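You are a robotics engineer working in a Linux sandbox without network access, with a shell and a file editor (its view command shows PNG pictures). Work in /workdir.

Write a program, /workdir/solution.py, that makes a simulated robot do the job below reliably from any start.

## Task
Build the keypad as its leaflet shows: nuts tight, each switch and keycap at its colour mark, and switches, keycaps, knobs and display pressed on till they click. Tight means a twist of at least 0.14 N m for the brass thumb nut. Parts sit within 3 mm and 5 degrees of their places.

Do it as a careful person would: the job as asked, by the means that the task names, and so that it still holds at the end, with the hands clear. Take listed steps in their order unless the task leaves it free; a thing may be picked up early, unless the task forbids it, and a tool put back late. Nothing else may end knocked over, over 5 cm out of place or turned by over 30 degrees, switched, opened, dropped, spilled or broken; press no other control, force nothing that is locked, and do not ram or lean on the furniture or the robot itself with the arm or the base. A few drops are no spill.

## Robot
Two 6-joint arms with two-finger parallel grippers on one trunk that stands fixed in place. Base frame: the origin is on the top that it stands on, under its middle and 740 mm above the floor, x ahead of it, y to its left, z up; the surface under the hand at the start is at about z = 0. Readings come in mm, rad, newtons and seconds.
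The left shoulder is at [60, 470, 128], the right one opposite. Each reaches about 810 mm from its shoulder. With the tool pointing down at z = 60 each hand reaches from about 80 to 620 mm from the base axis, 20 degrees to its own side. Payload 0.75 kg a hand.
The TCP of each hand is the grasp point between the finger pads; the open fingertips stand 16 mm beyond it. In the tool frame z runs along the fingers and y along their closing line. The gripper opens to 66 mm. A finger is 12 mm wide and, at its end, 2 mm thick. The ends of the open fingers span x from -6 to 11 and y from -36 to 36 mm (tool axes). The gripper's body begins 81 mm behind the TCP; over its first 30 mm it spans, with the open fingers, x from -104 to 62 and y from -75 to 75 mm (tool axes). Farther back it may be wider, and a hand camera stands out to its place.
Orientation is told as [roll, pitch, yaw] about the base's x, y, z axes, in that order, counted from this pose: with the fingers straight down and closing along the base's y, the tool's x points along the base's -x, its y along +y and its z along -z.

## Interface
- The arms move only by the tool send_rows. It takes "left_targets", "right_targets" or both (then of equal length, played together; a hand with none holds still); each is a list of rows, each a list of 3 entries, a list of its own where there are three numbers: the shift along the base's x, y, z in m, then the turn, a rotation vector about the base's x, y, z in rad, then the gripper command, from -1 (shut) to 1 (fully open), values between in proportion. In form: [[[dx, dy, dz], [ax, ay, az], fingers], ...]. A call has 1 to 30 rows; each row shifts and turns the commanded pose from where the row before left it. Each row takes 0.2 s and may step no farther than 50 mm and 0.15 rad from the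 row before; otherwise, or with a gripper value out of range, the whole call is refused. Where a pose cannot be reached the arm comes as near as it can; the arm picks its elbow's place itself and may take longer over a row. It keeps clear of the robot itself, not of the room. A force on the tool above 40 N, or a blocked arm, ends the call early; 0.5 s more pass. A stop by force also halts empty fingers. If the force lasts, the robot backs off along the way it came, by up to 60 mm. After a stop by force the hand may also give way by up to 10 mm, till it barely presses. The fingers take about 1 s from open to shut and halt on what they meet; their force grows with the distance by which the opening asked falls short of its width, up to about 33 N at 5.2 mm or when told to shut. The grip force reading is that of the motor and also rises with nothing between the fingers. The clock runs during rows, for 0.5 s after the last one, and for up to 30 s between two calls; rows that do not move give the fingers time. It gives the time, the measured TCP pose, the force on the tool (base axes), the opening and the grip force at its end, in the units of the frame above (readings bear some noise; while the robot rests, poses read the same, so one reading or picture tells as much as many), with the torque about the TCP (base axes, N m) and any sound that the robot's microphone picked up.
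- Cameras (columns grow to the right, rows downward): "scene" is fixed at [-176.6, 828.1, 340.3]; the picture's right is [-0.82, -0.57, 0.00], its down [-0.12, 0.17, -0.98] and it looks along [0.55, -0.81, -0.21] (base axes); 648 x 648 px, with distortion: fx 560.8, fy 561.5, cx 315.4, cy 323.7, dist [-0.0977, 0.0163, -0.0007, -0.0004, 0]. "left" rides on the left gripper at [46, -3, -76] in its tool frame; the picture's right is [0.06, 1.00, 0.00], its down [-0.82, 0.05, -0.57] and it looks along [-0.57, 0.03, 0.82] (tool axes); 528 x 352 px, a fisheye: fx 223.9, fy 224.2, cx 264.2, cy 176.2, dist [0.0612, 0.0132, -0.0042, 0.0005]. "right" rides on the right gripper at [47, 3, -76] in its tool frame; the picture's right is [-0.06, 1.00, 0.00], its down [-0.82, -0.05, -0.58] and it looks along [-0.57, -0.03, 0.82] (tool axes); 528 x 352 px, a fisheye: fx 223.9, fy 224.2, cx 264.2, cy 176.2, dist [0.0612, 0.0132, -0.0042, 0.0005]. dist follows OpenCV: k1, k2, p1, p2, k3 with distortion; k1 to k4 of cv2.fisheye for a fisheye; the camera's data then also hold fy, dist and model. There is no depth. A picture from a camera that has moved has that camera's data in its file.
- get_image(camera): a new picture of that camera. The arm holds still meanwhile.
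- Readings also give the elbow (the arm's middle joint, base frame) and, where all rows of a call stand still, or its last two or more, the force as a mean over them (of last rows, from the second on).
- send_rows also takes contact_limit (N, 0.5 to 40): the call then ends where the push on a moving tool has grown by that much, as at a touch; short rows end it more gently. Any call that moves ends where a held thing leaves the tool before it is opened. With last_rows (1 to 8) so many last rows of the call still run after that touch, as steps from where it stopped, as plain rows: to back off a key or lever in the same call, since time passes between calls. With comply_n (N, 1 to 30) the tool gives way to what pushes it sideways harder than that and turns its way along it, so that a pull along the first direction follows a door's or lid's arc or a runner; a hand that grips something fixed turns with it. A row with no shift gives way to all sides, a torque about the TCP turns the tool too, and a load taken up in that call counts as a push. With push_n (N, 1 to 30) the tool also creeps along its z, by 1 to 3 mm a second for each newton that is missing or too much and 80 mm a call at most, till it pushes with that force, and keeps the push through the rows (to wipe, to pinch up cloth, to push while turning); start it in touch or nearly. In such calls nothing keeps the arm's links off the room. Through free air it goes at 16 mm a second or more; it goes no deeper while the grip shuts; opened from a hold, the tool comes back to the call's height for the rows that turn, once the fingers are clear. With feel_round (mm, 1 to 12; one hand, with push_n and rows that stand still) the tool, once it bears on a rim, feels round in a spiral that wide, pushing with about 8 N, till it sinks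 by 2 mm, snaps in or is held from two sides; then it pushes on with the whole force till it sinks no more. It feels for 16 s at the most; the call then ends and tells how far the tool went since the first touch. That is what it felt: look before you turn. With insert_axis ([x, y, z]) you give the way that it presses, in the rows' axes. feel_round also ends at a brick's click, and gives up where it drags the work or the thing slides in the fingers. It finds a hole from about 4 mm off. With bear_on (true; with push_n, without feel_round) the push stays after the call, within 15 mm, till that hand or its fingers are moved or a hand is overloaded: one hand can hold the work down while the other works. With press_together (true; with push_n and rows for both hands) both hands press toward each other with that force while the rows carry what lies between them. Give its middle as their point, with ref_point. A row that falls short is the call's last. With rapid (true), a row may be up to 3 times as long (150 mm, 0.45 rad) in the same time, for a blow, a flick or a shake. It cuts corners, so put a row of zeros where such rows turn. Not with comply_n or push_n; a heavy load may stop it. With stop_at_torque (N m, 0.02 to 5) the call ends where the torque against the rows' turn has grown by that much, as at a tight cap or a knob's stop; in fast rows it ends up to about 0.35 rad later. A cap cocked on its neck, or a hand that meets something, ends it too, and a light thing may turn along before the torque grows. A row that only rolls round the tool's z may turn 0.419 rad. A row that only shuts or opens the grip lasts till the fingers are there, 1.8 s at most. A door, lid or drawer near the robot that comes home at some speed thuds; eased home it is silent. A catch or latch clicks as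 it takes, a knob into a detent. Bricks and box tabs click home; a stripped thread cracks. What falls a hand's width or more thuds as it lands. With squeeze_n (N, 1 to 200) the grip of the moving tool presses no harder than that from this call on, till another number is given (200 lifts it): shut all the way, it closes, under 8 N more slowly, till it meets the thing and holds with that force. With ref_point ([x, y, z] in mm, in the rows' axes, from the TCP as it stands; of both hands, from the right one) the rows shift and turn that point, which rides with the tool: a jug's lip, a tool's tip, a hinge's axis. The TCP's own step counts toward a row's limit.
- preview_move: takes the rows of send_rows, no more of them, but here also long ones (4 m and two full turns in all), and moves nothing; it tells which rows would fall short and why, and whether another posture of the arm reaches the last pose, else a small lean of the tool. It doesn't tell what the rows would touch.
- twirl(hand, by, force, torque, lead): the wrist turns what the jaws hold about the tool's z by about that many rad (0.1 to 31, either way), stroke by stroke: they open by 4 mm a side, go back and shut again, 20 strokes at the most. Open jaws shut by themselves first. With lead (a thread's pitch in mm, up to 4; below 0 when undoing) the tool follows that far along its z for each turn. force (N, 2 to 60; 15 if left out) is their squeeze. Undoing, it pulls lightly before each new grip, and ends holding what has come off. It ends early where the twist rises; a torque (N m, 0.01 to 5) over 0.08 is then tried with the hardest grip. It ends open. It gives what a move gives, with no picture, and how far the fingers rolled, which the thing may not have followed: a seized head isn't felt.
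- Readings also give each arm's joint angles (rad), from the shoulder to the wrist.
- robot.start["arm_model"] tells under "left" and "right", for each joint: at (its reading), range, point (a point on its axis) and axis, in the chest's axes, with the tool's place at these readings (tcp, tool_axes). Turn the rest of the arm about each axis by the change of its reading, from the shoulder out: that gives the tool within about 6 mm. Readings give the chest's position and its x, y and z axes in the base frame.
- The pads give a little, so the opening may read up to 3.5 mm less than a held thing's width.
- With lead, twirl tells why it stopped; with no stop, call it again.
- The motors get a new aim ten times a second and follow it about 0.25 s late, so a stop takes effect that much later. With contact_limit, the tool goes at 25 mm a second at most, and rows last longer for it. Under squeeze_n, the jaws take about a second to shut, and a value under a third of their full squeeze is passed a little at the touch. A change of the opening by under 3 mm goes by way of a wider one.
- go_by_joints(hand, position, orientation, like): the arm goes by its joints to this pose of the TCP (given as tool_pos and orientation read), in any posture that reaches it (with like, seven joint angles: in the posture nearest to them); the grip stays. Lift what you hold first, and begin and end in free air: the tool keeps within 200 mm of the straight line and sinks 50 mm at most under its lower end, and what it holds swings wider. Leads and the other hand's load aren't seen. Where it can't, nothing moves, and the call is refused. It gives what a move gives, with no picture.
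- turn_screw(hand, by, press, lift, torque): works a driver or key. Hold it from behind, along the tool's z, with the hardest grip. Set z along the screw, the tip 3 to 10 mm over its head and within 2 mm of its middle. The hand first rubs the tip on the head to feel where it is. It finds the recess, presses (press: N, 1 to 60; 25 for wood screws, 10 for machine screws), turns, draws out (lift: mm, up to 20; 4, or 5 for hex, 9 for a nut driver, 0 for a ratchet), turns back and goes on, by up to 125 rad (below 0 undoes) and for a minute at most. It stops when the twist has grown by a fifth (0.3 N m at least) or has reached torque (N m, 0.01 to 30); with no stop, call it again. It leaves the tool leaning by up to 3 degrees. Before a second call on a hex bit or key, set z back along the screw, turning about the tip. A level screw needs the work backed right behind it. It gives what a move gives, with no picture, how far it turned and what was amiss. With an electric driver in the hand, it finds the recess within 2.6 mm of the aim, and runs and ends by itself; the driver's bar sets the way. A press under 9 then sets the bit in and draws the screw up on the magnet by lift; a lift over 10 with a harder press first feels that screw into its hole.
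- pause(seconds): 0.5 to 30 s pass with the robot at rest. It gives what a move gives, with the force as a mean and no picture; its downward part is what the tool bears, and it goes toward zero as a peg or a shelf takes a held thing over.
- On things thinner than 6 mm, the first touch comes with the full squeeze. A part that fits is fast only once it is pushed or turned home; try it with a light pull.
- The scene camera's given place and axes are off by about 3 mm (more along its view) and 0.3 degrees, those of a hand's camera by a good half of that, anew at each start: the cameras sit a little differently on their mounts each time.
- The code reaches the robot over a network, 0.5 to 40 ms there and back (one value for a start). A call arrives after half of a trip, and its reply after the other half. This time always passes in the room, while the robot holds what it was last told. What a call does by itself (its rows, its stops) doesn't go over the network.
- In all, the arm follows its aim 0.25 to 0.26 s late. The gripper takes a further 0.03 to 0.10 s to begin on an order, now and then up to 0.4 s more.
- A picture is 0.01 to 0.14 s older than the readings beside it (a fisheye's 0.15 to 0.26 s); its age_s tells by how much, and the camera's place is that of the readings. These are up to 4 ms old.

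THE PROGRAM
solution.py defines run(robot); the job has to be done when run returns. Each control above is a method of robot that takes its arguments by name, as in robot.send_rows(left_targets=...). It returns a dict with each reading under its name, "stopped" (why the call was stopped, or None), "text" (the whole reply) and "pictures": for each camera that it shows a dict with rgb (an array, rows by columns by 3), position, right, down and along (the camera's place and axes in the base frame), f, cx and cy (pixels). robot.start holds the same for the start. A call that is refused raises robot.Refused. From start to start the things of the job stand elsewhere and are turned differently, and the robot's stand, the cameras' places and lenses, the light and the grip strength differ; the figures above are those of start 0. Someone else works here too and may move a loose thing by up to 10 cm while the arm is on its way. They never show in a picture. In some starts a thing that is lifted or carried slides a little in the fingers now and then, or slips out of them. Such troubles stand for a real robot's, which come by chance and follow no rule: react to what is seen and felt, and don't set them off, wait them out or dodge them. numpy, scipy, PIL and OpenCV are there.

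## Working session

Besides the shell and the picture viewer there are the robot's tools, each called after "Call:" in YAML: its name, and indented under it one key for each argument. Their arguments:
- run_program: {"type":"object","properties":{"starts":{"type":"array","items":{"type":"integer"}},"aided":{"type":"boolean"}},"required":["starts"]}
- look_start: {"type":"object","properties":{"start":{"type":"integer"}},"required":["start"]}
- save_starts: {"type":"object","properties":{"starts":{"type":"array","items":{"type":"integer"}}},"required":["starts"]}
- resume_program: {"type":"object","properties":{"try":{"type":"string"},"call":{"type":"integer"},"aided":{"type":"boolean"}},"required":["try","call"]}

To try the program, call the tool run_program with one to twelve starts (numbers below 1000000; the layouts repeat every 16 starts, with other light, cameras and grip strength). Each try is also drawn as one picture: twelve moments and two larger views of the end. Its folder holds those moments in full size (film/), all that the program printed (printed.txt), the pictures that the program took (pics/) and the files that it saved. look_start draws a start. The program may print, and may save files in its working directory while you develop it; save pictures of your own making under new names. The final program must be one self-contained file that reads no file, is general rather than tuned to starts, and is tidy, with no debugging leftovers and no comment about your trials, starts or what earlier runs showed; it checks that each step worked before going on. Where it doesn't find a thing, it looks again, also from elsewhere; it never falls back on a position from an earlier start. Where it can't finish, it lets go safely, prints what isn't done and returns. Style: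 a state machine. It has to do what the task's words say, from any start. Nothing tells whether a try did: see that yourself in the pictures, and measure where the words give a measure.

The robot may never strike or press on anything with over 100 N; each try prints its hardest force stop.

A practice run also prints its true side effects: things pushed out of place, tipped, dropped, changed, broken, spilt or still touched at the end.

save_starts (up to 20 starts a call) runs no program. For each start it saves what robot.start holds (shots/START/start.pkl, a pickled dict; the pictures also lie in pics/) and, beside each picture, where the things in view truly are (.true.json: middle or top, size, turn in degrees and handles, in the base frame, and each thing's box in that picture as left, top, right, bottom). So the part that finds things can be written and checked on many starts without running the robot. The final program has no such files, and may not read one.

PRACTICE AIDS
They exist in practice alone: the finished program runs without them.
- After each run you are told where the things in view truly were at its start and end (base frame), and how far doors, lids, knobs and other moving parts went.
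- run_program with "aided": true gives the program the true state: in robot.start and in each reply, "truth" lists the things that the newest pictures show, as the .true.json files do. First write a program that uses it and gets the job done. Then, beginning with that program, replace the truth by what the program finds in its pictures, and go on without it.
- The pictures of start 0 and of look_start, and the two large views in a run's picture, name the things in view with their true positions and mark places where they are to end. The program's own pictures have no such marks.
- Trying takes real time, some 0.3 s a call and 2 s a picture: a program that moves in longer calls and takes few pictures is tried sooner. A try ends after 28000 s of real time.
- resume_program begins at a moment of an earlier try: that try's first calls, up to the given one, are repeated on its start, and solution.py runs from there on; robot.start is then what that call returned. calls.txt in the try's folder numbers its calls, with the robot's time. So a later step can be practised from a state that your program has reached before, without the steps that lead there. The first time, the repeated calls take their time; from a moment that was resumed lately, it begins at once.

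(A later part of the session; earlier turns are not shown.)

```bash
cd /workdir; cat src/a_base.py src/b_view.py src/c_align.py
```

```text
"""Builds the keypad: boards onto the case, nuts, switches, keycaps, display and knobs.

Lengths are in mm, angles in rad, poses are 4 x 4 matrices. A part's own frame has its origin in
the middle of its underside, x along the key row (red to yellow) and y toward the orange rim.
"""
import cv2
import numpy as np
from scipy.spatial.transform import Rotation
from scipy.special import ndtri

cv2.setNumThreads(1)


# ---------------------------------------------------------------- poses

def pose(at=(0, 0, 0), turn=(0, 0, 0)):
    """The pose with this origin and this rotation vector."""
    result = np.eye(4)
    result[:3, :3] = cv2.Rodrigues(np.array(turn, float))[0]
    result[:3, 3] = at
    return result


def level(at, yaw=0.0):
    return pose(at, (0, 0, yaw))


def hand_down(at, yaw=0.0):
    """The tool pose with the fingers straight down."""
    return level(at, yaw) @ np.diag([-1.0, 1.0, -1.0, 1.0])


def inverse(frame):
    return np.linalg.inv(frame)


def apply(frame, points):
    return np.asarray(points, float) @ frame[:3, :3].T + frame[:3, 3]


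def turn_of(frame):
    return Rotation.from_matrix(frame[:3, :3]).as_rotvec()


def yaw_of(frame):
    return np.arctan2(frame[1, 0], frame[0, 0])


def tilt_of(frame):
    return np.arccos(np.clip(frame[2, 2], -1, 1))


def wrap(angle, period=2 * np.pi):
    return (angle + period / 2) % period - period / 2


def nudged(frame, step):
    """The frame shifted by step[:3] and turned about its own origin by step[3:], in outer axes."""
    result = pose(turn=step[3:]) @ frame
    result[:3, 3] = frame[:3, 3] + step[:3]
    return result


def step_to(start, goal):
    """The step that nudges start into goal."""
    return np.r_[goal[:3, 3] - start[:3, 3], turn_of(goal @ inverse(start))]


def unit(vectors):
    return vectors / (np.linalg.norm(vectors, axis=-1, keepdims=True) + 1e-12)


def first(entry):
    return entry[0]


def jacobian(function, values, steps):
    """The function's value and its slopes by finite differences."""
    here = function(values)
    columns = [(function(values + step * axis) - here) / step for step, axis in zip(steps, np.eye(len(values)))]
    return here, np.array(columns).T


def robust_step(slopes, errors, scale, offsets, spreads):
    """A Gauss-Newton step under a Cauchy loss, with a Gaussian prior that pulls the offsets to zero."""
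    weighted = slopes.T / (scale ** 2 + errors ** 2)
    prior = 1 / np.asarray(spreads, float) ** 2
    return -np.linalg.solve(weighted @ slopes + np.diag(prior), weighted @ errors + prior * offsets)


# ---------------------------------------------------------------- arm geometry

SHOULDERS = {"left": np.array([60.0, 470.0, 128.0]), "right": np.array([60.0, -470.0, 128.0])}
LINKS = [((0, 0, 0), 2), ((0, 0, 0), 1), ((59.55, 0, 300), 1), ((0, 0, 300), 2), ((0, 0, 0), 1), ((0, 0, 0), 2)]
WRIST_TO_TCP = 199.8
MOUNTS = {"left": pose((46.5, -2.8, -76.48), np.radians([-28.10, -26.45, 83.61])),
          "right": pose((46.42, 2.8, -76.28), np.radians([-26.89, -28.56, 90.22]))}


def chain(side, joints):
    """The tool's pose, and the axis and place of each joint."""
    frame, axes, places = pose(SHOULDERS[side]), [], []
    for angle, (offset, axis) in zip(joints, LINKS):
        frame = frame @ pose(offset, angle * np.eye(3)[axis])
        axes.append(frame[:3, axis])
        places.append(frame[:3, 3])
    return frame @ pose((0, 0, WRIST_TO_TCP)), np.array(axes), np.array(places)


def joints_for(side, tool):
    """The joint angles of a tool pose with the elbow up, or None out of reach."""
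    wrist = tool[:3, 3] - WRIST_TO_TCP * tool[:3, 2] - SHOULDERS[side]
    upper, lower, crook = np.hypot(59.55, 300), 300.0, np.arctan2(59.55, 300)
    span = np.linalg.norm(wrist)
    if not 60 < span < upper + lower:
        return None
    bend = np.arccos((span ** 2 - upper ** 2 - lower ** 2) / (2 * upper * lower))
    lean = np.arccos(wrist[2] / span) - np.arctan2(lower * np.sin(bend), upper + lower * np.cos(bend))
    swing = np.arctan2(wrist[1], wrist[0])
    rest = (inverse(level((0, 0, 0), swing) @ pose(turn=(0, lean + bend, 0))) @ tool)[:3, :3]
    return np.array([swing, lean - crook, bend + crook, np.arctan2(rest[1, 2], rest[0, 2]),
                     np.arccos(np.clip(rest[2, 2], -1, 1)), np.arctan2(rest[2, 1], -rest[2, 0])])


class Calibration:
    """How an arm's true pose differs from its readings, where its camera truly sits and how it blurs."""

    # Joint offsets, sag of shoulder and elbow, lean and height of the stand.
    SPREADS = np.array([0.02, 0.02, 0.02, 0.05, 0.05, 0.05, 0.008, 0.008, 0.004, 0.004, 1.0])

    def __init__(self, side):
        self.side = side
        self.values = np.zeros(len(self.SPREADS))
        self.mount, self.blur = MOUNTS[side], 1.0

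    def true_pose(self, joints, values=None):
        values = self.values if values is None else values
        forearm = np.sin(joints[1] + joints[2])
        sag = [0, values[6] * (np.sin(joints[1] + 0.2) + 0.6 * forearm - 1), values[7] * (forearm - 0.8), 0, 0, 0]
        shoulder = SHOULDERS[self.side]
        stand = pose(shoulder + (0, 0, values[10]), (values[8], values[9], 0)) @ pose(-shoulder)
        return stand @ chain(self.side, joints + values[:6] + sag)[0]

    def to_true(self, read):
        return self.true_pose(joints_for(self.side, read))

    def to_read(self, true):
        """The pose that the readings show when the tool is truly here, or None out of reach."""
        read = true
        for _ in range(6):
            joints = joints_for(self.side, read)
            if joints is None:
                return None
            read = read @ inverse(self.true_pose(joints)) @ true
        return read


# ---------------------------------------------------------------- pictures

FINGERTIP = 16.2      # how far the fingertips stand beyond the TCP
FINGER_MIDDLE = 3.5   # the tool x of the middle of the fingertips
# The outline of the +y finger as its camera sees it, y counted from the pad.
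FINGER_OUTLINE = np.array([(13.67, 13.44, -10), (8.46, 2, 16.16), (8.46, 0, 16.16), (-1.35, 0, 16.16),
                           (-23.81, 6.31, -45)])
FINGER_ROOT = np.array([(-25, 5, -62), (-30, 6, -80), (-30, 70, -80), (21, 70, -50), (20.5, 40, -35), (19, 14, -33),
                        (18, 18, -22)])
MAT_GREY = 140.0


def sample(image, pixels):
    pixels = np.atleast_2d(pixels).astype(np.float32)
    grid = pixels if pixels.ndim == 3 else pixels[None]
    values = cv2.remap(image, grid, None, cv2.INTER_LINEAR, borderMode=cv2.BORDER_REPLICATE)
    return values if pixels.ndim == 3 else values[0]


def trace(corners, step=4.0, margin=0.0):
    """Points along a line through the corners, and the line's direction at each."""
    points, directions = [], []
    for start, end in zip(corners[:-1], corners[1:]):
        length = np.linalg.norm(end - start)
        if length > 2 * margin:
            along = np.linspace(margin, length - margin, max(2, int(length / step)))
            points.append(start + np.outer(along / length, end - start))
            directions.append(np.tile((end - start) / length, (len(along), 1)))
    return np.vstack(points), np.vstack(directions)


def find_edges(score, pixels, normals, reach):
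    """For each pixel: how far along its normal the score falls most steeply, and by how much."""
    steps = np.arange(-reach - 1.5, reach + 1.51, 0.5)
    profile = sample(score, pixels[:, None] + normals[:, None] * steps[None, :, None])
    fall, steps = profile[:, :-4] - profile[:, 4:], steps[2:-2]
    best = 1 + np.argmax((fall * (1 - 0.3 * (steps / reach) ** 2))[:, 1:-1], axis=1)
    before, peak, after = (fall[np.arange(len(pixels)), best + k] for k in (-1, 0, 1))
    shift = np.clip(0.5 * (before - after) / np.minimum(before - 2 * peak + after, -1e-6), -1, 1)
    return steps[best] + 0.5 * shift, peak


class View:
    """A picture of a hand camera, with the arm's joints and opening at that moment."""

    def __init__(self, picture, calibration, opening, gains=(1, 1, 1)):
        self.calibration, self.opening = calibration, opening
        self.raw = np.asarray(picture["rgb"], np.uint8)
        self.focal = np.array([picture["f"], picture["fy"]])
        self.centre = np.array([picture["cx"], picture["cy"]])
        self.bend = np.array(picture["dist"][:4], float)
        camera = pose(picture["position"])
        camera[:3, :3] = Rotation.from_matrix(np.array([picture[k] for k in ("right", "down", "along")]).T).as_matrix()
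        self.joints = joints_for(calibration.side, camera @ inverse(MOUNTS[calibration.side]))
        self.refresh(gains)

    def refresh(self, gains):
        """Takes over the white balance and the calibration as it now stands."""
        self.rgb = self.raw * np.asarray(gains, np.float32)
        self.tool = self.calibration.true_pose(self.joints)
        self.camera = self.tool @ self.calibration.mount
        self.blur = self.calibration.blur
        self.free = self._free_pixels()
        self.scores = {}

    def _free_pixels(self):
        """1 where the picture shows the room, 0 on the fingers and outside the lens."""
        free = np.zeros(self.raw.shape[:2], np.uint8)
        cv2.circle(free, tuple(int(c) for c in self.centre), 250, 1, -1)
        free[[0, 1, -2, -1]] = 0
        outline = np.vstack([FINGER_OUTLINE, FINGER_ROOT, FINGER_OUTLINE[:1]])
        fingers = np.zeros_like(free)
        for sign in (1, -1):
            points = trace((outline + (0, self.opening / 2, 0)) * (1, sign, 1))[0]
            pixels = self.project(points, self.calibration.mount)
            cv2.fillPoly(fingers, [np.round(pixels * 8).astype(np.int32)], 1, shift=3)
        return (free & (1 - cv2.dilate(fingers, np.ones((3, 3), np.uint8)))).astype(np.float32)

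    def blank(self, points, margin=3):
        """Leaves out the pixels of a thing in the hand."""
        hull = cv2.convexHull(np.round(self.project(points)).astype(np.int32))
        covered = cv2.fillConvexPoly(np.zeros(self.free.shape, np.uint8), hull, 1)
        self.free = self.free * (1 - cv2.dilate(covered, np.ones((2 * margin + 1, 2 * margin + 1), np.uint8)))

    def _bent(self, angle):
        return angle * (1 + angle ** 2 * np.polyval(self.bend[::-1], angle ** 2))

    def project(self, points, camera=None):
        camera = self.camera if camera is None else camera
        local = (points - camera[:3, 3]) @ camera[:3, :3]
        aside = np.hypot(local[..., 0], local[..., 1]) + 1e-9
        stretch = self._bent(np.minimum(np.arctan2(aside, local[..., 2]), 1.6)) / aside
        return self.centre + self.focal * local[..., :2] * stretch[..., None]

    def rays(self, pixels):
        """The direction of each pixel in the camera's own axes."""
        flat = (np.asarray(pixels, float) - self.centre) / self.focal
        radius = np.linalg.norm(flat, axis=-1, keepdims=True) + 1e-9
        angles = np.linspace(0, 1.5, 300)
        angle = np.interp(radius, self._bent(angles), angles)
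        return np.concatenate([flat / radius * np.sin(angle), np.cos(angle)], axis=-1)

    def on_plane(self, rays, height, camera=None):
        """Where rays of this camera meet a level plane."""
        camera = self.camera if camera is None else camera
        rays = rays @ camera[:3, :3].T
        return camera[:3, 3] + rays * ((height - camera[2, 3]) / np.minimum(rays[..., 2], -0.05))[..., None]

    def shows(self, pixels):
        return sample(self.free, pixels) > 0.99

    def edge_normals(self, points, directions, camera=None):
        """The pixels of points on edges, and unit normals toward the right of each edge's run."""
        pixels = self.project(points, camera)
        run = unit(self.project(points + 0.1 * directions, camera) - pixels)
        return pixels, np.c_[-run[:, 1], run[:, 0]]


def fit_mount(calibration, views):
    """Finds where the camera truly sits on the hand, and its blur, from the outline of the open fingers."""
    view = views[0]
    darkness = -np.percentile([v.raw.max(axis=2) for v in views], 60, axis=0).astype(np.float32)
    opening = np.mean([v.opening for v in views])
    points, directions = trace(FINGER_OUTLINE + (0, opening / 2, 0), step=1.5, margin=2.5)
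    points, directions = np.vstack([points, points * (1, -1, 1)]), np.vstack([directions, directions * (-1, 1, -1)])
    nominal, shift = MOUNTS[calibration.side], np.zeros(6)
    for reach in (12, 12, 8, 5, 3, 2, 2):
        pixels, normals = view.edge_normals(points, directions, nudged(nominal, shift))
        offsets, strength = find_edges(darkness, pixels, normals, reach)
        found = pixels + normals * offsets[:, None]

        def errors(values):
            return np.sum((view.project(points, nudged(nominal, values)) - found) * normals, axis=1)[strength > 15]

        here, slopes = jacobian(errors, shift, [0.01] * 3 + [1e-4] * 3)
        shift = shift + robust_step(slopes, here, reach / 3, shift, [1.7] * 3 + [0.002] * 3)
    calibration.mount = nudged(nominal, shift)
    contrast = sample(darkness, found - 4 * normals) - sample(darkness, found + 4 * normals)
    sharpness = np.median((strength / np.maximum(contrast, 1))[contrast > 40])
    calibration.blur = float(np.clip(1 / ndtri(0.5 + min(sharpness, 0.95) / 2) + 0.15, 0.7, 2.5))


def ground_grid(low, high, height, step):
    """A grid of points on a level plane; rows run along x, columns along y."""
    xs, ys = np.meshgrid(np.arange(low[0], high[0], step), np.arange(low[1], high[1], step), indexing="ij")
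    return np.stack([xs, ys, np.full_like(xs, height, dtype=float)], axis=-1)


def white_balance(views):
    """The gains that turn the mat a neutral grey."""
    points, colours = ground_grid((260, -380), (440, 380), 8, 6.0).reshape(-1, 3), []
    for view in views:
        pixels = view.project(points[np.linalg.norm(points - view.camera[:3, 3], axis=1) < 300])
        if len(pixels):
            colours.append(sample(view.raw, pixels)[view.shows(pixels)])
    return MAT_GREY / np.median(np.vstack(colours), axis=0)


# ---------------------------------------------------------------- first calibration from coloured outlines

# Hue range in degrees and least saturation of the strong colours.
HUES = {"red": (350, 372, 0.5), "pink": (320, 350, 0.4), "orange": (14, 35, 0.72), "yellow": (39, 60, 0.68),
        "green": (95, 165, 0.35), "blue": (200, 240, 0.5), "purple": (250, 290, 0.35)}
BENCH = np.array([(10, -580), (525, 450)])


def colour_mask(rgb, name):
    hue, saturation, value = cv2.split(cv2.cvtColor(rgb.astype(np.float32), cv2.COLOR_RGB2HSV))
    low, high, least = HUES[name]
    return (((hue - low) % 360 < high - low) & (saturation > least) & (value > 35)).astype(np.uint8)


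def on_bench(points):
    return np.all((points[..., :2] > BENCH[0]) & (points[..., :2] < BENCH[1]), axis=-1)


def near_camera(view, points, ratio=1.25):
    """Whether points are seen from steeply enough above."""
    away = points - view.camera[:3, 3]
    return np.hypot(away[..., 0], away[..., 1]) < -ratio * away[..., 2]


def align_views(calibration, views, heights):
    """Fits the calibration so that the outlines of coloured things fall together in all the views.

    heights gives, for each colour to be used, the height of its things and how unsure that is."""
    distances, outlines = [], []
    for view in views:
        distances.append([])
        rays, colours = [], []
        for index, (name, (height, _)) in enumerate(heights.items()):
            mask = cv2.morphologyEx(colour_mask(view.rgb, name), cv2.MORPH_OPEN, np.ones((2, 2), np.uint8))
            contours = [c for c in cv2.findContours(mask, cv2.RETR_EXTERNAL, cv2.CHAIN_APPROX_NONE)[0] if len(c) > 20]
            mask = cv2.drawContours(np.zeros_like(mask), contours, -1, 1, -1)
            inner = cv2.erode(mask, np.ones((3, 3), np.uint8))
            distances[-1].append(np.minimum(cv2.distanceTransform(1 - mask, cv2.DIST_L2, 5), 200)
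                                 - cv2.distanceTransform(inner, cv2.DIST_L2, 5))
            for contour in contours:
                pixels = contour[::max(5, len(contour) // 30), 0]
                pixels = pixels[sample(cv2.blur(view.free, (5, 5)), pixels) > 0.99] if len(pixels) else pixels
                points = view.on_plane(view.rays(pixels), height)
                rays.extend(view.rays(pixels[near_camera(view, points) & on_bench(points)]))
                colours.extend([index] * (len(rays) - len(colours)))
        outlines.append((np.reshape(rays, (-1, 3)), np.array(colours, int)))
    owner = np.concatenate([np.full(len(colours), i) for i, (_, colours) in enumerate(outlines)])
    colour = np.concatenate([colours for _, colours in outlines])
    levels, doubts = np.array(list(heights.values()), float).T
    count = len(calibration.values)
    spreads = np.r_[calibration.SPREADS, doubts]

    def scene(values):
        cameras = [calibration.true_pose(view.joints, values[:count]) @ calibration.mount for view in views]
        points = [view.on_plane(rays, (levels + values[count:])[colours], camera)
                  for view, camera, (rays, colours) in zip(views, cameras, outlines)]
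        return cameras, np.vstack(points)

    values = np.r_[calibration.values, np.zeros(len(levels))]
    for scale in (16, 16, 12, 12, 8, 8, 6, 4, 4, 3, 2, 2, 1.5, 1.5, 1.5, 1.5):
        cameras, points = scene(values)
        pairs = []
        for i, view in enumerate(views):
            pixels = view.project(points, cameras[i])
            usable = (owner != i) & view.shows(pixels) & near_camera(view, points)
            pairs += [(i, k, np.flatnonzero(usable & (colour == k))) for k in range(len(levels))]
        pairs = [pair for pair in pairs if len(pair[2])]
        chosen = [(i, k, index, views[i].project(points[index], cameras[i])) for i, k, index in pairs]
        gaps = np.concatenate([sample(distances[i][k], at) for i, k, _, at in chosen])
        uphill = np.vstack([np.array([sample(distances[i][k], at + d) - sample(distances[i][k], at - d)
                                      for d in np.eye(2)]).T / 2 for i, k, _, at in chosen])

        def along(trial):
            trial_cameras, trial_points = scene(trial)
            moved = np.vstack([views[i].project(trial_points[index], trial_cameras[i]) for i, _, index in pairs])
            return np.sum(moved * uphill, axis=1)

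        slopes = jacobian(along, values, spreads / 100)[1]
        close = np.abs(gaps) < 4 * scale
        values = values + 1.3 * robust_step(slopes[close], gaps[close], scale, values, spreads / 4)
    calibration.values = values[:count]
    return np.mean(np.abs(gaps) < 2)
```

```bash
cd /workdir; cat src/d_boards.py src/e_small.py
```

```text
# ---------------------------------------------------------------- the large parts, followed by their outlines

def score_image(view, name):
    """An image that is high on things of this look and low around them."""
    if name not in view.scores:
        red, green, blue = cv2.split(view.rgb)
        brightest = np.maximum(np.maximum(red, green), blue)
        view.scores.update(green=2 * np.maximum(green - np.maximum(red, blue), 0),
                           pink=np.maximum(np.minimum(red - green, 3 * (blue - green) + 30), 0),
                           orange=np.maximum(red - green / 2 - blue / 2, 0), bright=brightest, dark=-brightest)
    return view.scores[name]


def square(length, width, height=0.0, middle=(0, 0)):
    corners = np.array([(-1, -1), (1, -1), (1, 1), (-1, 1)]) * (length / 2, width / 2) + middle
    return np.c_[corners, np.full(4, height)]


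def circle(diameter, height, middle=(0, 0)):
    angles = np.arange(18) * np.pi / 9
    return np.c_[diameter / 2 * np.c_[np.cos(angles), np.sin(angles)] + middle, np.full(18, height)]


def block(ring, bottom):
    """The lowest and the highest corner of the box under a ring."""
    return np.array([np.r_[ring.min(axis=0)[:2], bottom], ring.max(axis=0)])


class Outline:
    """Points on the top edge of a solid or of a hole in it; the look tells the solid from what lies beside it."""

    def __init__(self, look, ring, depth=0.0, hole=False, step=3.0):
        self.look, self.ring, self.depth, self.hole, self.step = look, ring, depth, hole, step
        ring = ring[::-1] if hole else ring
        if len(ring) == 4:
            self.points, self.directions = trace(np.vstack([ring, ring[:1]]), step, margin=1.5)
        else:
            self.points, self.directions = ring, unit(np.roll(ring, -1, axis=0) - np.roll(ring, 1, axis=0))
        self.outward = np.cross(self.directions, (0, 0, 1))

    def shifted(self, by):
        return Outline(self.look, self.ring + by, self.depth, self.hole, self.step)


class Board:
    """A large flat part.

    seat is its origin in the case's frame, blocks hide its outlines, and areas are (look, ring, weight) for the
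    search from above."""

    def __init__(self, name, size, seat, outlines, blocks, areas):
        self.name, self.size, self.seat = name, np.array(size, float), np.array(seat, float)
        self.outlines, self.blocks, self.areas = outlines, blocks, areas
        top = square(*size)
        self.rim = trace(np.vstack([top, top[:1]]), 10.0)[0]


COLOURS = ("red", "brown", "blue", "white", "green", "yellow")
KEY_X = dict(zip(COLOURS, (np.arange(6) - 2.5) * 19.05))
MAT_TOP, RACK_TOP, CASE_FEET = 8.0, 20.0, 2.0
STUD_X, STUD_Y, STUD_TOP = (-76, 76), -15.0, 22.0
ENCODERS = [(-105, 15), (105, 15)]
RIM = square(244, 6, 15.5, (0, 32))
MARKS = {colour: square(14.2, 5.5, 2, (x, -12.2)) for colour, x in KEY_X.items()}
CHIPS = [square(12, 5, 5.6, (0, 16)), square(10, 10, 2.8, (-57, 18))]
CASE = Board("case", (244, 70, 10), (0, 0, 0),
             [Outline("dark", square(244, 70, 10), 10), Outline("orange", RIM, 5.5)],
             [block(RIM, 10) + [(0.3,), (-0.3,)]],
             [("dark", square(244, 64, 10, (0, -3)), 1), ("orange", RIM, 10)])
CIRCUIT = Board("circuit board", (232, 56, 1.6), (0, STUD_Y + 13, 10),
                [Outline("green", square(232, 56, 1.6), 1.6)]
                + [Outline("green", circle(5.8, 1.6, (x, -13)), 1.6, hole=True) for x in STUD_X],
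                [block(square(13, 13, 9, at), 1.6) for at in ENCODERS]
                + [block(square(7, 7, 20, at), 1.6) for at in ENCODERS],
                [("green", square(232, 56, 1.6), 1)]
                + [("green", ring, -6) for ring in CHIPS + [square(12, 12, 8, at) for at in ENCODERS]])
DAMPER = Board("damper", (172, 28, 3), (0, STUD_Y, 11.6),
               [Outline("pink", square(172, 28, 3), 3), Outline("pink", square(112.6, 16.6, 3), 3, hole=True)]
               + [Outline("pink", circle(5.8, 3, (x, 0)), 3, hole=True) for x in STUD_X], [],
               [("pink", square(172, 28, 3), 1), ("pink", square(112, 16, 3), -1.5)])
PLATE = Board("switch plate", (176, 31, 2), (0, STUD_Y, 14.6),
              [Outline("dark", square(176, 31, 2), 2)]
              + [Outline("bright", ring, step=1.5) for colour, ring in MARKS.items() if colour != "brown"], [],
              [("dark", square(176, 31, 2), 1), ("dark", square(190, 45, 2), -0.4)]
              + [(colour, MARKS[colour], 10) for colour in ("red", "blue", "green", "yellow")])
BOARDS = (CIRCUIT, DAMPER, PLATE)


def stack(boards, blocks=()):
    """The case with these boards on it, as one part."""
    outlines, blocks = list(CASE.outlines), CASE.blocks + list(blocks)
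    for board in boards:
        blocks += [entry + board.seat for entry in board.blocks]
        blocks.append(block(square(*board.size), 0) + board.seat + [(0.3,), (-0.3,)])
        shown = board.outlines[1:] if board is PLATE else board.outlines[:board is CIRCUIT or PLATE not in boards]
        outlines += [outline.shifted(board.seat) for outline in shown]
    areas = [("green", square(232, 56, 11.6, CIRCUIT.seat[:2]), 1), ("orange", RIM, 10),
             ("green", square(*PLATE.size, PLATE.seat[:2]), -1)]
    return Board("keypad", CASE.size, CASE.seat, outlines, blocks, areas if boards else CASE.areas)


def hidden(eye, points, blocks):
    """Which points the blocks hide from the eye."""
    result = np.zeros(len(points), bool)
    toward = eye - points
    toward[np.abs(toward) < 1e-6] = 1e-6
    for low, high in blocks:
        first, second = (low - points) / toward, (high - points) / toward
        enter, leave = np.minimum(first, second).max(axis=1), np.maximum(first, second).min(axis=1)
        result |= (enter < leave) & (leave > 0.01) & (enter < 1)
    return result


def measure_outlines(view, board, frame, reach):
    """Finds the outlines near where they are expected.

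    Returns the points in the part's frame, where the picture has them, weighted edge normals, and how many points
    should have shown."""
    eye = apply(inverse(frame), view.camera[:3, 3])
    rows, expected = [], 0
    for outline in board.outlines:
        # Where a side shows, a narrow one blurs into the top edge; of a wide one the lower edge is taken.
        drop = np.outer((np.sum((eye - outline.points) * outline.outward, axis=1) > 0) * outline.depth, (0, 0, 1))
        directions = outline.directions @ frame[:3, :3].T
        pixels, normals = view.edge_normals(apply(frame, outline.points), directions)
        side = np.abs(np.sum((view.project(apply(frame, outline.points - drop)) - pixels) * normals, axis=1))
        wide = (side > 5) | (outline.look == "dark")
        points = outline.points - drop * np.where(wide, 1, 0.5)[:, None]
        pixels, normals = view.edge_normals(apply(frame, points), directions)
        offsets, strength = find_edges(score_image(view, outline.look), pixels, normals, reach)
        found = pixels + normals * offsets[:, None]
        usable = ~hidden(eye, points, board.blocks) & near_camera(view, apply(frame, points), 2.2)
        usable &= view.shows(found - 2.5 * normals) & view.shows(found + 2.5 * normals)
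        expected += usable.sum()
        usable &= (strength > 10) & (np.abs(offsets) < reach)
        weights = 1 / np.hypot(1, np.where(wide, np.minimum(side, 1.5), side))
        rows.append((points[usable], found[usable], (normals * weights[:, None])[usable]))
    return [np.vstack(column) for column in zip(*rows)] + [expected]


def follow_outlines(views, board, frame, spreads, reaches=(8, 6, 4, 3, 2, 2)):
    """Fits a part's pose to pictures. Returns the pose and the share of its outline that the pictures bear out."""
    step = np.zeros(6)
    for reach in reaches:
        measured = [measure_outlines(view, board, nudged(frame, step), reach) for view in views]

        def misses(values):
            trial = nudged(frame, values)
            return np.concatenate([np.sum((view.project(apply(trial, points)) - found) * normals, axis=1)
                                   for view, (points, found, normals, _) in zip(views, measured)])

        for _ in range(2):
            errors, slopes = jacobian(misses, step, [0.01] * 3 + [1e-4] * 3)
            step = step + robust_step(slopes, errors, reach / 4, step, np.array(spreads) / 3)
    return nudged(frame, step), np.sum(np.abs(errors) < 0.8) / (10 + sum(entry[3] for entry in measured))


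def look_mask(view, look):
    """1 where a picture has this look, below 0 where it has not."""
    if look == "dark":
        return np.clip((105 + score_image(view, look)) / 20, -1, 1) * ~colour_mask(view.rgb, "green").astype(bool)
    if look in ("green", "pink"):
        return np.clip((score_image(view, look) - 22) / 12, -1, 1)
    return 1.2 * cv2.dilate(colour_mask(view.rgb, look), np.ones((3, 3), np.uint8)).astype(np.float32) - 0.2


def seen_from_above(views, images, grid):
    """The mean of the images where they show the grid's points, and the sum of their weights."""
    total, weights = 0, 0
    for view, image in zip(views, images):
        pixels = view.project(grid)
        weight = view.shows(pixels) & near_camera(view, grid, 1.5)
        weight = weight * (view.camera[2, 3] - grid[..., 2]) / np.linalg.norm(grid - view.camera[:3, 3], axis=-1)
        total, weights = total + (sample(image, pixels).T * weight.T ** 2).T, weights + weight ** 2
    return (total.T / (weights.T + 1e-3)).T.astype(np.float32), weights


def search_board(views, board, floor, region=BENCH):
    """The score and the pose of the best match for a part that lies on a floor of this height."""
    cell, reach = 2.0, 66
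    grid = ground_grid(region[0], region[1], floor + board.areas[0][1][0, 2] + 1, cell)
    evidence = {look: seen_from_above(views, [look_mask(view, look) for view in views], grid)[0]
                for look in {area[0] for area in board.areas}}
    best = []
    for yaw in np.radians(np.arange(0, 360, 4)):
        score = 0
        for look, image in evidence.items():
            kernel = np.zeros((2 * reach + 1, 2 * reach + 1), np.float32)
            for _, ring, weight in (area for area in board.areas if area[0] == look):
                corners = np.round((apply(level((0, 0, 0), yaw), ring)[:, 1::-1] / cell + reach) * 8).astype(np.int32)
                kernel += weight * cv2.fillConvexPoly(np.zeros_like(kernel), corners, 1, shift=3)
            score = score + cv2.filter2D(image, -1, kernel, borderType=cv2.BORDER_CONSTANT)
        at = np.unravel_index(np.argmax(score), score.shape)
        best.append((score[at], level(np.r_[grid[at][:2], floor], yaw)))
    return max(best, key=lambda entry: entry[0])


# ---------------------------------------------------------------- the small parts, fitted by drawing them

BODY, BLACK = 0, 1
FINE = 3    # drawn points to a pixel's side
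# Colour differences count more than differences of brightness.
CONTRAST = np.array([(0.35, 0.35, 0.35), (0.9, -0.9, 0), (0.5, 0.5, -1.0)], np.float32)


# The colour of each paint where the mat is MAT_GREY, and the least and the most light that it gives back.
PAINTS = {"red": ((172, 58, 52), 0.35, 1.5), "brown": ((118, 71, 48), 0.35, 1.4),
          "blue": ((56, 90, 160), 0.35, 1.5), "white": ((188, 182, 172), 0.5, 1.5),
          "green": ((60, 126, 68), 0.35, 1.5), "yellow": ((188, 150, 52), 0.35, 1.5),
          "brass": ((140, 103, 30), 0.25, 2.0), "grey": ((150, 149, 148), 0.3, 1.7),
          "purple": ((100, 62, 160), 0.3, 1.5), "black": ((40, 39, 38), 0.2, 1.3)}


def nearest_shade(colours, paint):
    """The nearest colours that a paint can take in light, shade and gloss."""
    colour, least, most = PAINTS[paint]
    metric = CONTRAST.T @ CONTRAST
    toward, white = metric @ colour / (colour @ metric @ colour), metric.sum(axis=0) / metric.sum()
    gloss = 0
    for _ in range(4):
        shade = np.clip((colours - gloss) @ toward, least, most)[..., None] * colour
        gloss = np.clip((colours - shade) @ white, 0, 50)[..., None]
    return shade + gloss


def misfit(difference):
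    """A robust measure of colour differences."""
    return np.log1p(np.sum((difference @ CONTRAST.T) ** 2, axis=-1) / 15 ** 2)


def shaded(background, rgb):
    """The background, darkened where a shadow explains the picture better."""
    share = np.sum(rgb * background, axis=-1) / (np.sum(background ** 2, axis=-1) + 1)
    return background * np.clip(share, 0.75, 1)[..., None]


class Shape:
    """A stack of solids, each given as (lower ring, upper ring, material, dark inlay on top or None)."""

    def __init__(self, solids, period, rests, mirrors=False):
        self.period, self.rests = period, rests     # the turn after which it looks alike; tilts it can lie at
        self.mirrors = mirrors                      # whether its top may glare
        self.materials, self.faces, corners = [BODY], [], []
        for lower, upper, material, inlay in solids:
            count, group = len(lower), max(1, len(lower) // 6)
            faces = [([lower[i], lower[(i + 1) % count], upper[(i + 1) % count], upper[i]], material, i % group == 0)
                     for i in range(count)]
            faces += [(lower[::-1], material, True), (upper, material, True)]
            faces += [] if inlay is None else [(inlay, BLACK, True)]
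            for ring, face_material, own_colour in faces:
                if own_colour:
                    self.materials.append(face_material)
                span = slice(len(corners), len(corners) + len(ring))
                self.faces.append((span, len(self.materials) - 1, lower[0, 2], upper[0, 2]))
                corners.extend(ring)
        self.corners, self.materials = np.array(corners), np.array(self.materials)
        self.anchors = np.array([self.corners[face[0]][0] for face in self.faces])
        self.normals = np.array([np.cross(*np.diff(self.corners[face[0]][:3], axis=0)) for face in self.faces])
        self.spans = np.array([face[2:] for face in self.faces])
        # Colours to draw it in when only its edges matter.
        self.inks = np.zeros((len(self.materials) - 1, 3))
        for face, normal in zip(self.faces, unit(self.normals)):
            shade = 25 * abs(normal[2]) + 10 * bool(period) * abs(normal[0])
            self.inks[face[1] - 1] = np.array((100, 100, 100) if self.materials[face[1]] == BODY else (20, 20, 20)) + shade
        self.height = self.corners[:, 2].max()
        self.middle = np.array([0, 0, self.height / 2])
        self.size = np.ptp(self.corners, axis=0)

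    def resting(self, at, floor, yaw=0.0, tilt=0.0):
        """Its pose when it lies on the floor with its middle over this point."""
        frame = level((0, 0, 0), yaw) @ pose(turn=(tilt, 0, 0))
        frame[:2, 3] = at[:2] - apply(frame, self.middle)[:2]
        frame[2, 3] = floor - self.lowest(frame)
        return frame

    def lowest(self, frame):
        return apply(frame, self.corners)[:, 2].min()

    def moved(self, frame, step):
        """The pose nudged about the part's middle."""
        return nudged(frame @ pose(self.middle), step) @ pose(-self.middle)


class Patch:
    """The piece of a picture around a small part."""

    def __init__(self, view, at, radius):
        self.view = view
        self.scale = view.focal[0] / np.linalg.norm(at - view.camera[:3, 3])
        half = int(radius * self.scale) + 4
        self.corner, self.size = np.round(view.project(at)) - half, 2 * half + 1
        grid = self.corner + np.stack(np.meshgrid(np.arange(self.size), np.arange(self.size)), axis=-1)
        self.rgb, self.free = sample(view.rgb, grid), view.shows(grid).astype(np.float32)
        cell = np.arange(self.size * FINE) // FINE
        self.cells = (cell[:, None] * self.size + cell).ravel()

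    def _draw(self, shape, frame, inks):
        """A finely drawn picture of the part, each face in its ink."""
        pixels = (self.view.project(apply(frame, shape.corners)) - self.corner + 0.5) * FINE - 0.5
        pixels = np.round(np.clip(pixels, -3000, 3000) * 8).astype(np.int32)
        eye = (self.view.camera[:3, 3] - frame[:3, 3]) @ frame[:3, :3]
        facing = np.flatnonzero(np.sum((eye - shape.anchors) * shape.normals, axis=1) > 0)
        farness = np.abs(np.clip(eye[2], shape.spans[facing, 0], shape.spans[facing, 1]) - eye[2])
        canvas = np.zeros((self.size * FINE, self.size * FINE, len(inks[0])), np.uint8)
        for index in facing[np.argsort(-farness, kind="stable")]:
            span, label = shape.faces[index][:2]
            cv2.fillConvexPoly(canvas, pixels[span], inks[label - 1], shift=3)
        return canvas

    def cover(self, shape, frame):
        """Each pixel's share of the background and of each face."""
        count = len(shape.materials)
        labels = self._draw(shape, frame, [(label,) for label in range(1, count)]).ravel()
        shares = np.bincount(self.cells * count + labels, minlength=self.size ** 2 * count).astype(np.float32)
        return cv2.GaussianBlur(shares.reshape(self.size, self.size, count) / FINE ** 2, (0, 0), self.view.blur)

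    def paint(self, shape, frame, colours, background):
        """The picture that the part would give."""
        drawn = self._draw(shape, frame, np.c_[colours / 1.25, np.full(len(colours), 255)].tolist())
        drawn = cv2.resize(drawn, (self.size, self.size), interpolation=cv2.INTER_AREA).astype(np.float32)
        drawn = cv2.GaussianBlur(drawn, (0, 0), self.view.blur)
        return 1.25 * drawn[..., :3] + (1 - drawn[..., 3:] / 255) * background

    def around(self, cover, margin):
        """The pixels on the part or within margin mm of it."""
        outside = (cover[..., 0] > 0.5).astype(np.uint8)
        return cv2.distanceTransform(outside, cv2.DIST_L2, 3) < margin * self.scale + 2 * self.view.blur + 0.5

    def filled_in(self, hole):
        """The picture with the hole filled in from its surroundings."""
        total = np.dstack([self.rgb, np.ones_like(self.free)]) * (~hole * self.free)[..., None]
        near = cv2.GaussianBlur(total, (0, 0), 1.5)
        total = near + 0.02 * cv2.blur(near, (11, 11)) + 1e-4 * total.mean(axis=(0, 1))
        return total[..., :3] / (total[..., 3:] + 1e-12)

    def face_colours(self, cover, background, shape, paint):
        """The colour of each face that explains the picture best, kept near what its paint can look like."""
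        faces = cover[..., 1:].reshape(self.size ** 2, -1)
        rest = (self.rgb - cover[..., :1] * background).reshape(-1, 3)
        weighted = faces.T * self.free.ravel()
        overlap, seen = weighted @ faces, weighted @ rest
        mean = seen.sum(axis=0) / (overlap.sum() + 1e-6)
        colours = np.linalg.solve(overlap + 0.3 * np.eye(len(overlap)), seen + 0.3 * mean)
        allowed = np.where(shape.materials[1:, None] == BLACK, nearest_shade(colours, "black"),
                           nearest_shade(colours, paint))
        if shape.mirrors and colours[-2:].max() > 1.1 * MAT_GREY:
            allowed[-2:] = colours[-2:]
        return np.clip(allowed + np.clip(colours - allowed, -6, 6), 0, 315)


def fit_shape(patches, part, frame, spreads, margins=(3, 3, 2, 1, 0, 0, 0), prior=None):
    """Fits a small part's pose to pictures, from coarse to fine.

    spreads tells how far the pose may be off the prior; 0 holds a value. A margin tells, for one round,
    how far the pose may still be off."""
    shape, prior = SHAPES[part[0]], frame if prior is None else prior
    spreads = np.array(spreads, float)
    free = np.flatnonzero(spreads)
    step = step_to(prior @ pose(shape.middle), frame @ pose(shape.middle))
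    probes = np.array([1, 1, 1.5, 0.1, 0.1, 0.1]) * 0.7 / patches[0].scale
    for margin in margins:
        slopes, errors = [], []
        for patch in patches:
            cover = patch.cover(shape, shape.moved(prior, step))
            region = patch.around(cover, margin)
            background = patch.filled_in(region)
            colours = patch.face_colours(cover, background, shape, part[1])

            def filtered(image):
                image = image @ CONTRAST.T * patch.free[..., None]
                if margin:
                    image = cv2.GaussianBlur(image, (0, 0), 0.5 * margin * patch.scale)
                else:
                    image = image - 0.8 * cv2.blur(image, (9, 9))
                return image[region].ravel()

            def drawn(offset):
                return patch.paint(shape, shape.moved(prior, step + offset), colours, background)

            errors.append(filtered(drawn(0) - patch.rgb))
            slopes.append([filtered(drawn(probe / 2) - drawn(-probe / 2)) / probe.sum() for probe in np.diag(probes)[free]])
        change = robust_step(np.hstack(slopes).T, np.concatenate(errors), 40.0 if margin else 15.0, step[free],
                             spreads[free] / 4)
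        limit = (3 + 2 * margin) * probes[free]
        step[free] += np.clip(1.3 * change, -limit, limit)
    return shape.moved(prior, step)


# tilts at which a part can lie are in degrees
SHAPES = {
    "switch": Shape([(square(12.2, 12.2, 0), square(13.8, 13.8, 1), BLACK, None),
                     (square(13.8, 13.8, 1), square(13.8, 13.8, 5), BLACK, None),
                     (square(15.6, 15.6, 5), square(13.9, 13.9, 11), BODY, square(7, 7, 11)),
                     (square(3.9, 1.3, 11), square(3.9, 1.3, 15), BODY, None),
                     (square(1.3, 3.9, 11), square(1.3, 3.9, 15), BODY, None)], np.pi / 2, (0, 30, 70, 96, 120, 144)),
    "cap": Shape([(square(18, 18, 0), square(13.9, 13.9, 9.2), BODY, None)], np.pi / 2, (0, 20, 40, 102, 180)),
    "nut": Shape([(circle(11, 0), circle(11, 3.6), BODY, None),
                  (circle(19.6, 3.6), circle(19.6, 13), BODY, circle(5.5, 13))], 0, (0, 25, 110, 180), True),
    "knob": Shape([(circle(18.8, 0), circle(18.8, 14), BODY, None)], 0, (0, 25, 90)),
    "display": Shape([(square(37.5, 17.6, 0), square(37.5, 17.6, 9), BODY, square(31.9, 11.8, 9))], np.pi,
                     (0, 25, 90, 180), True),
}
```

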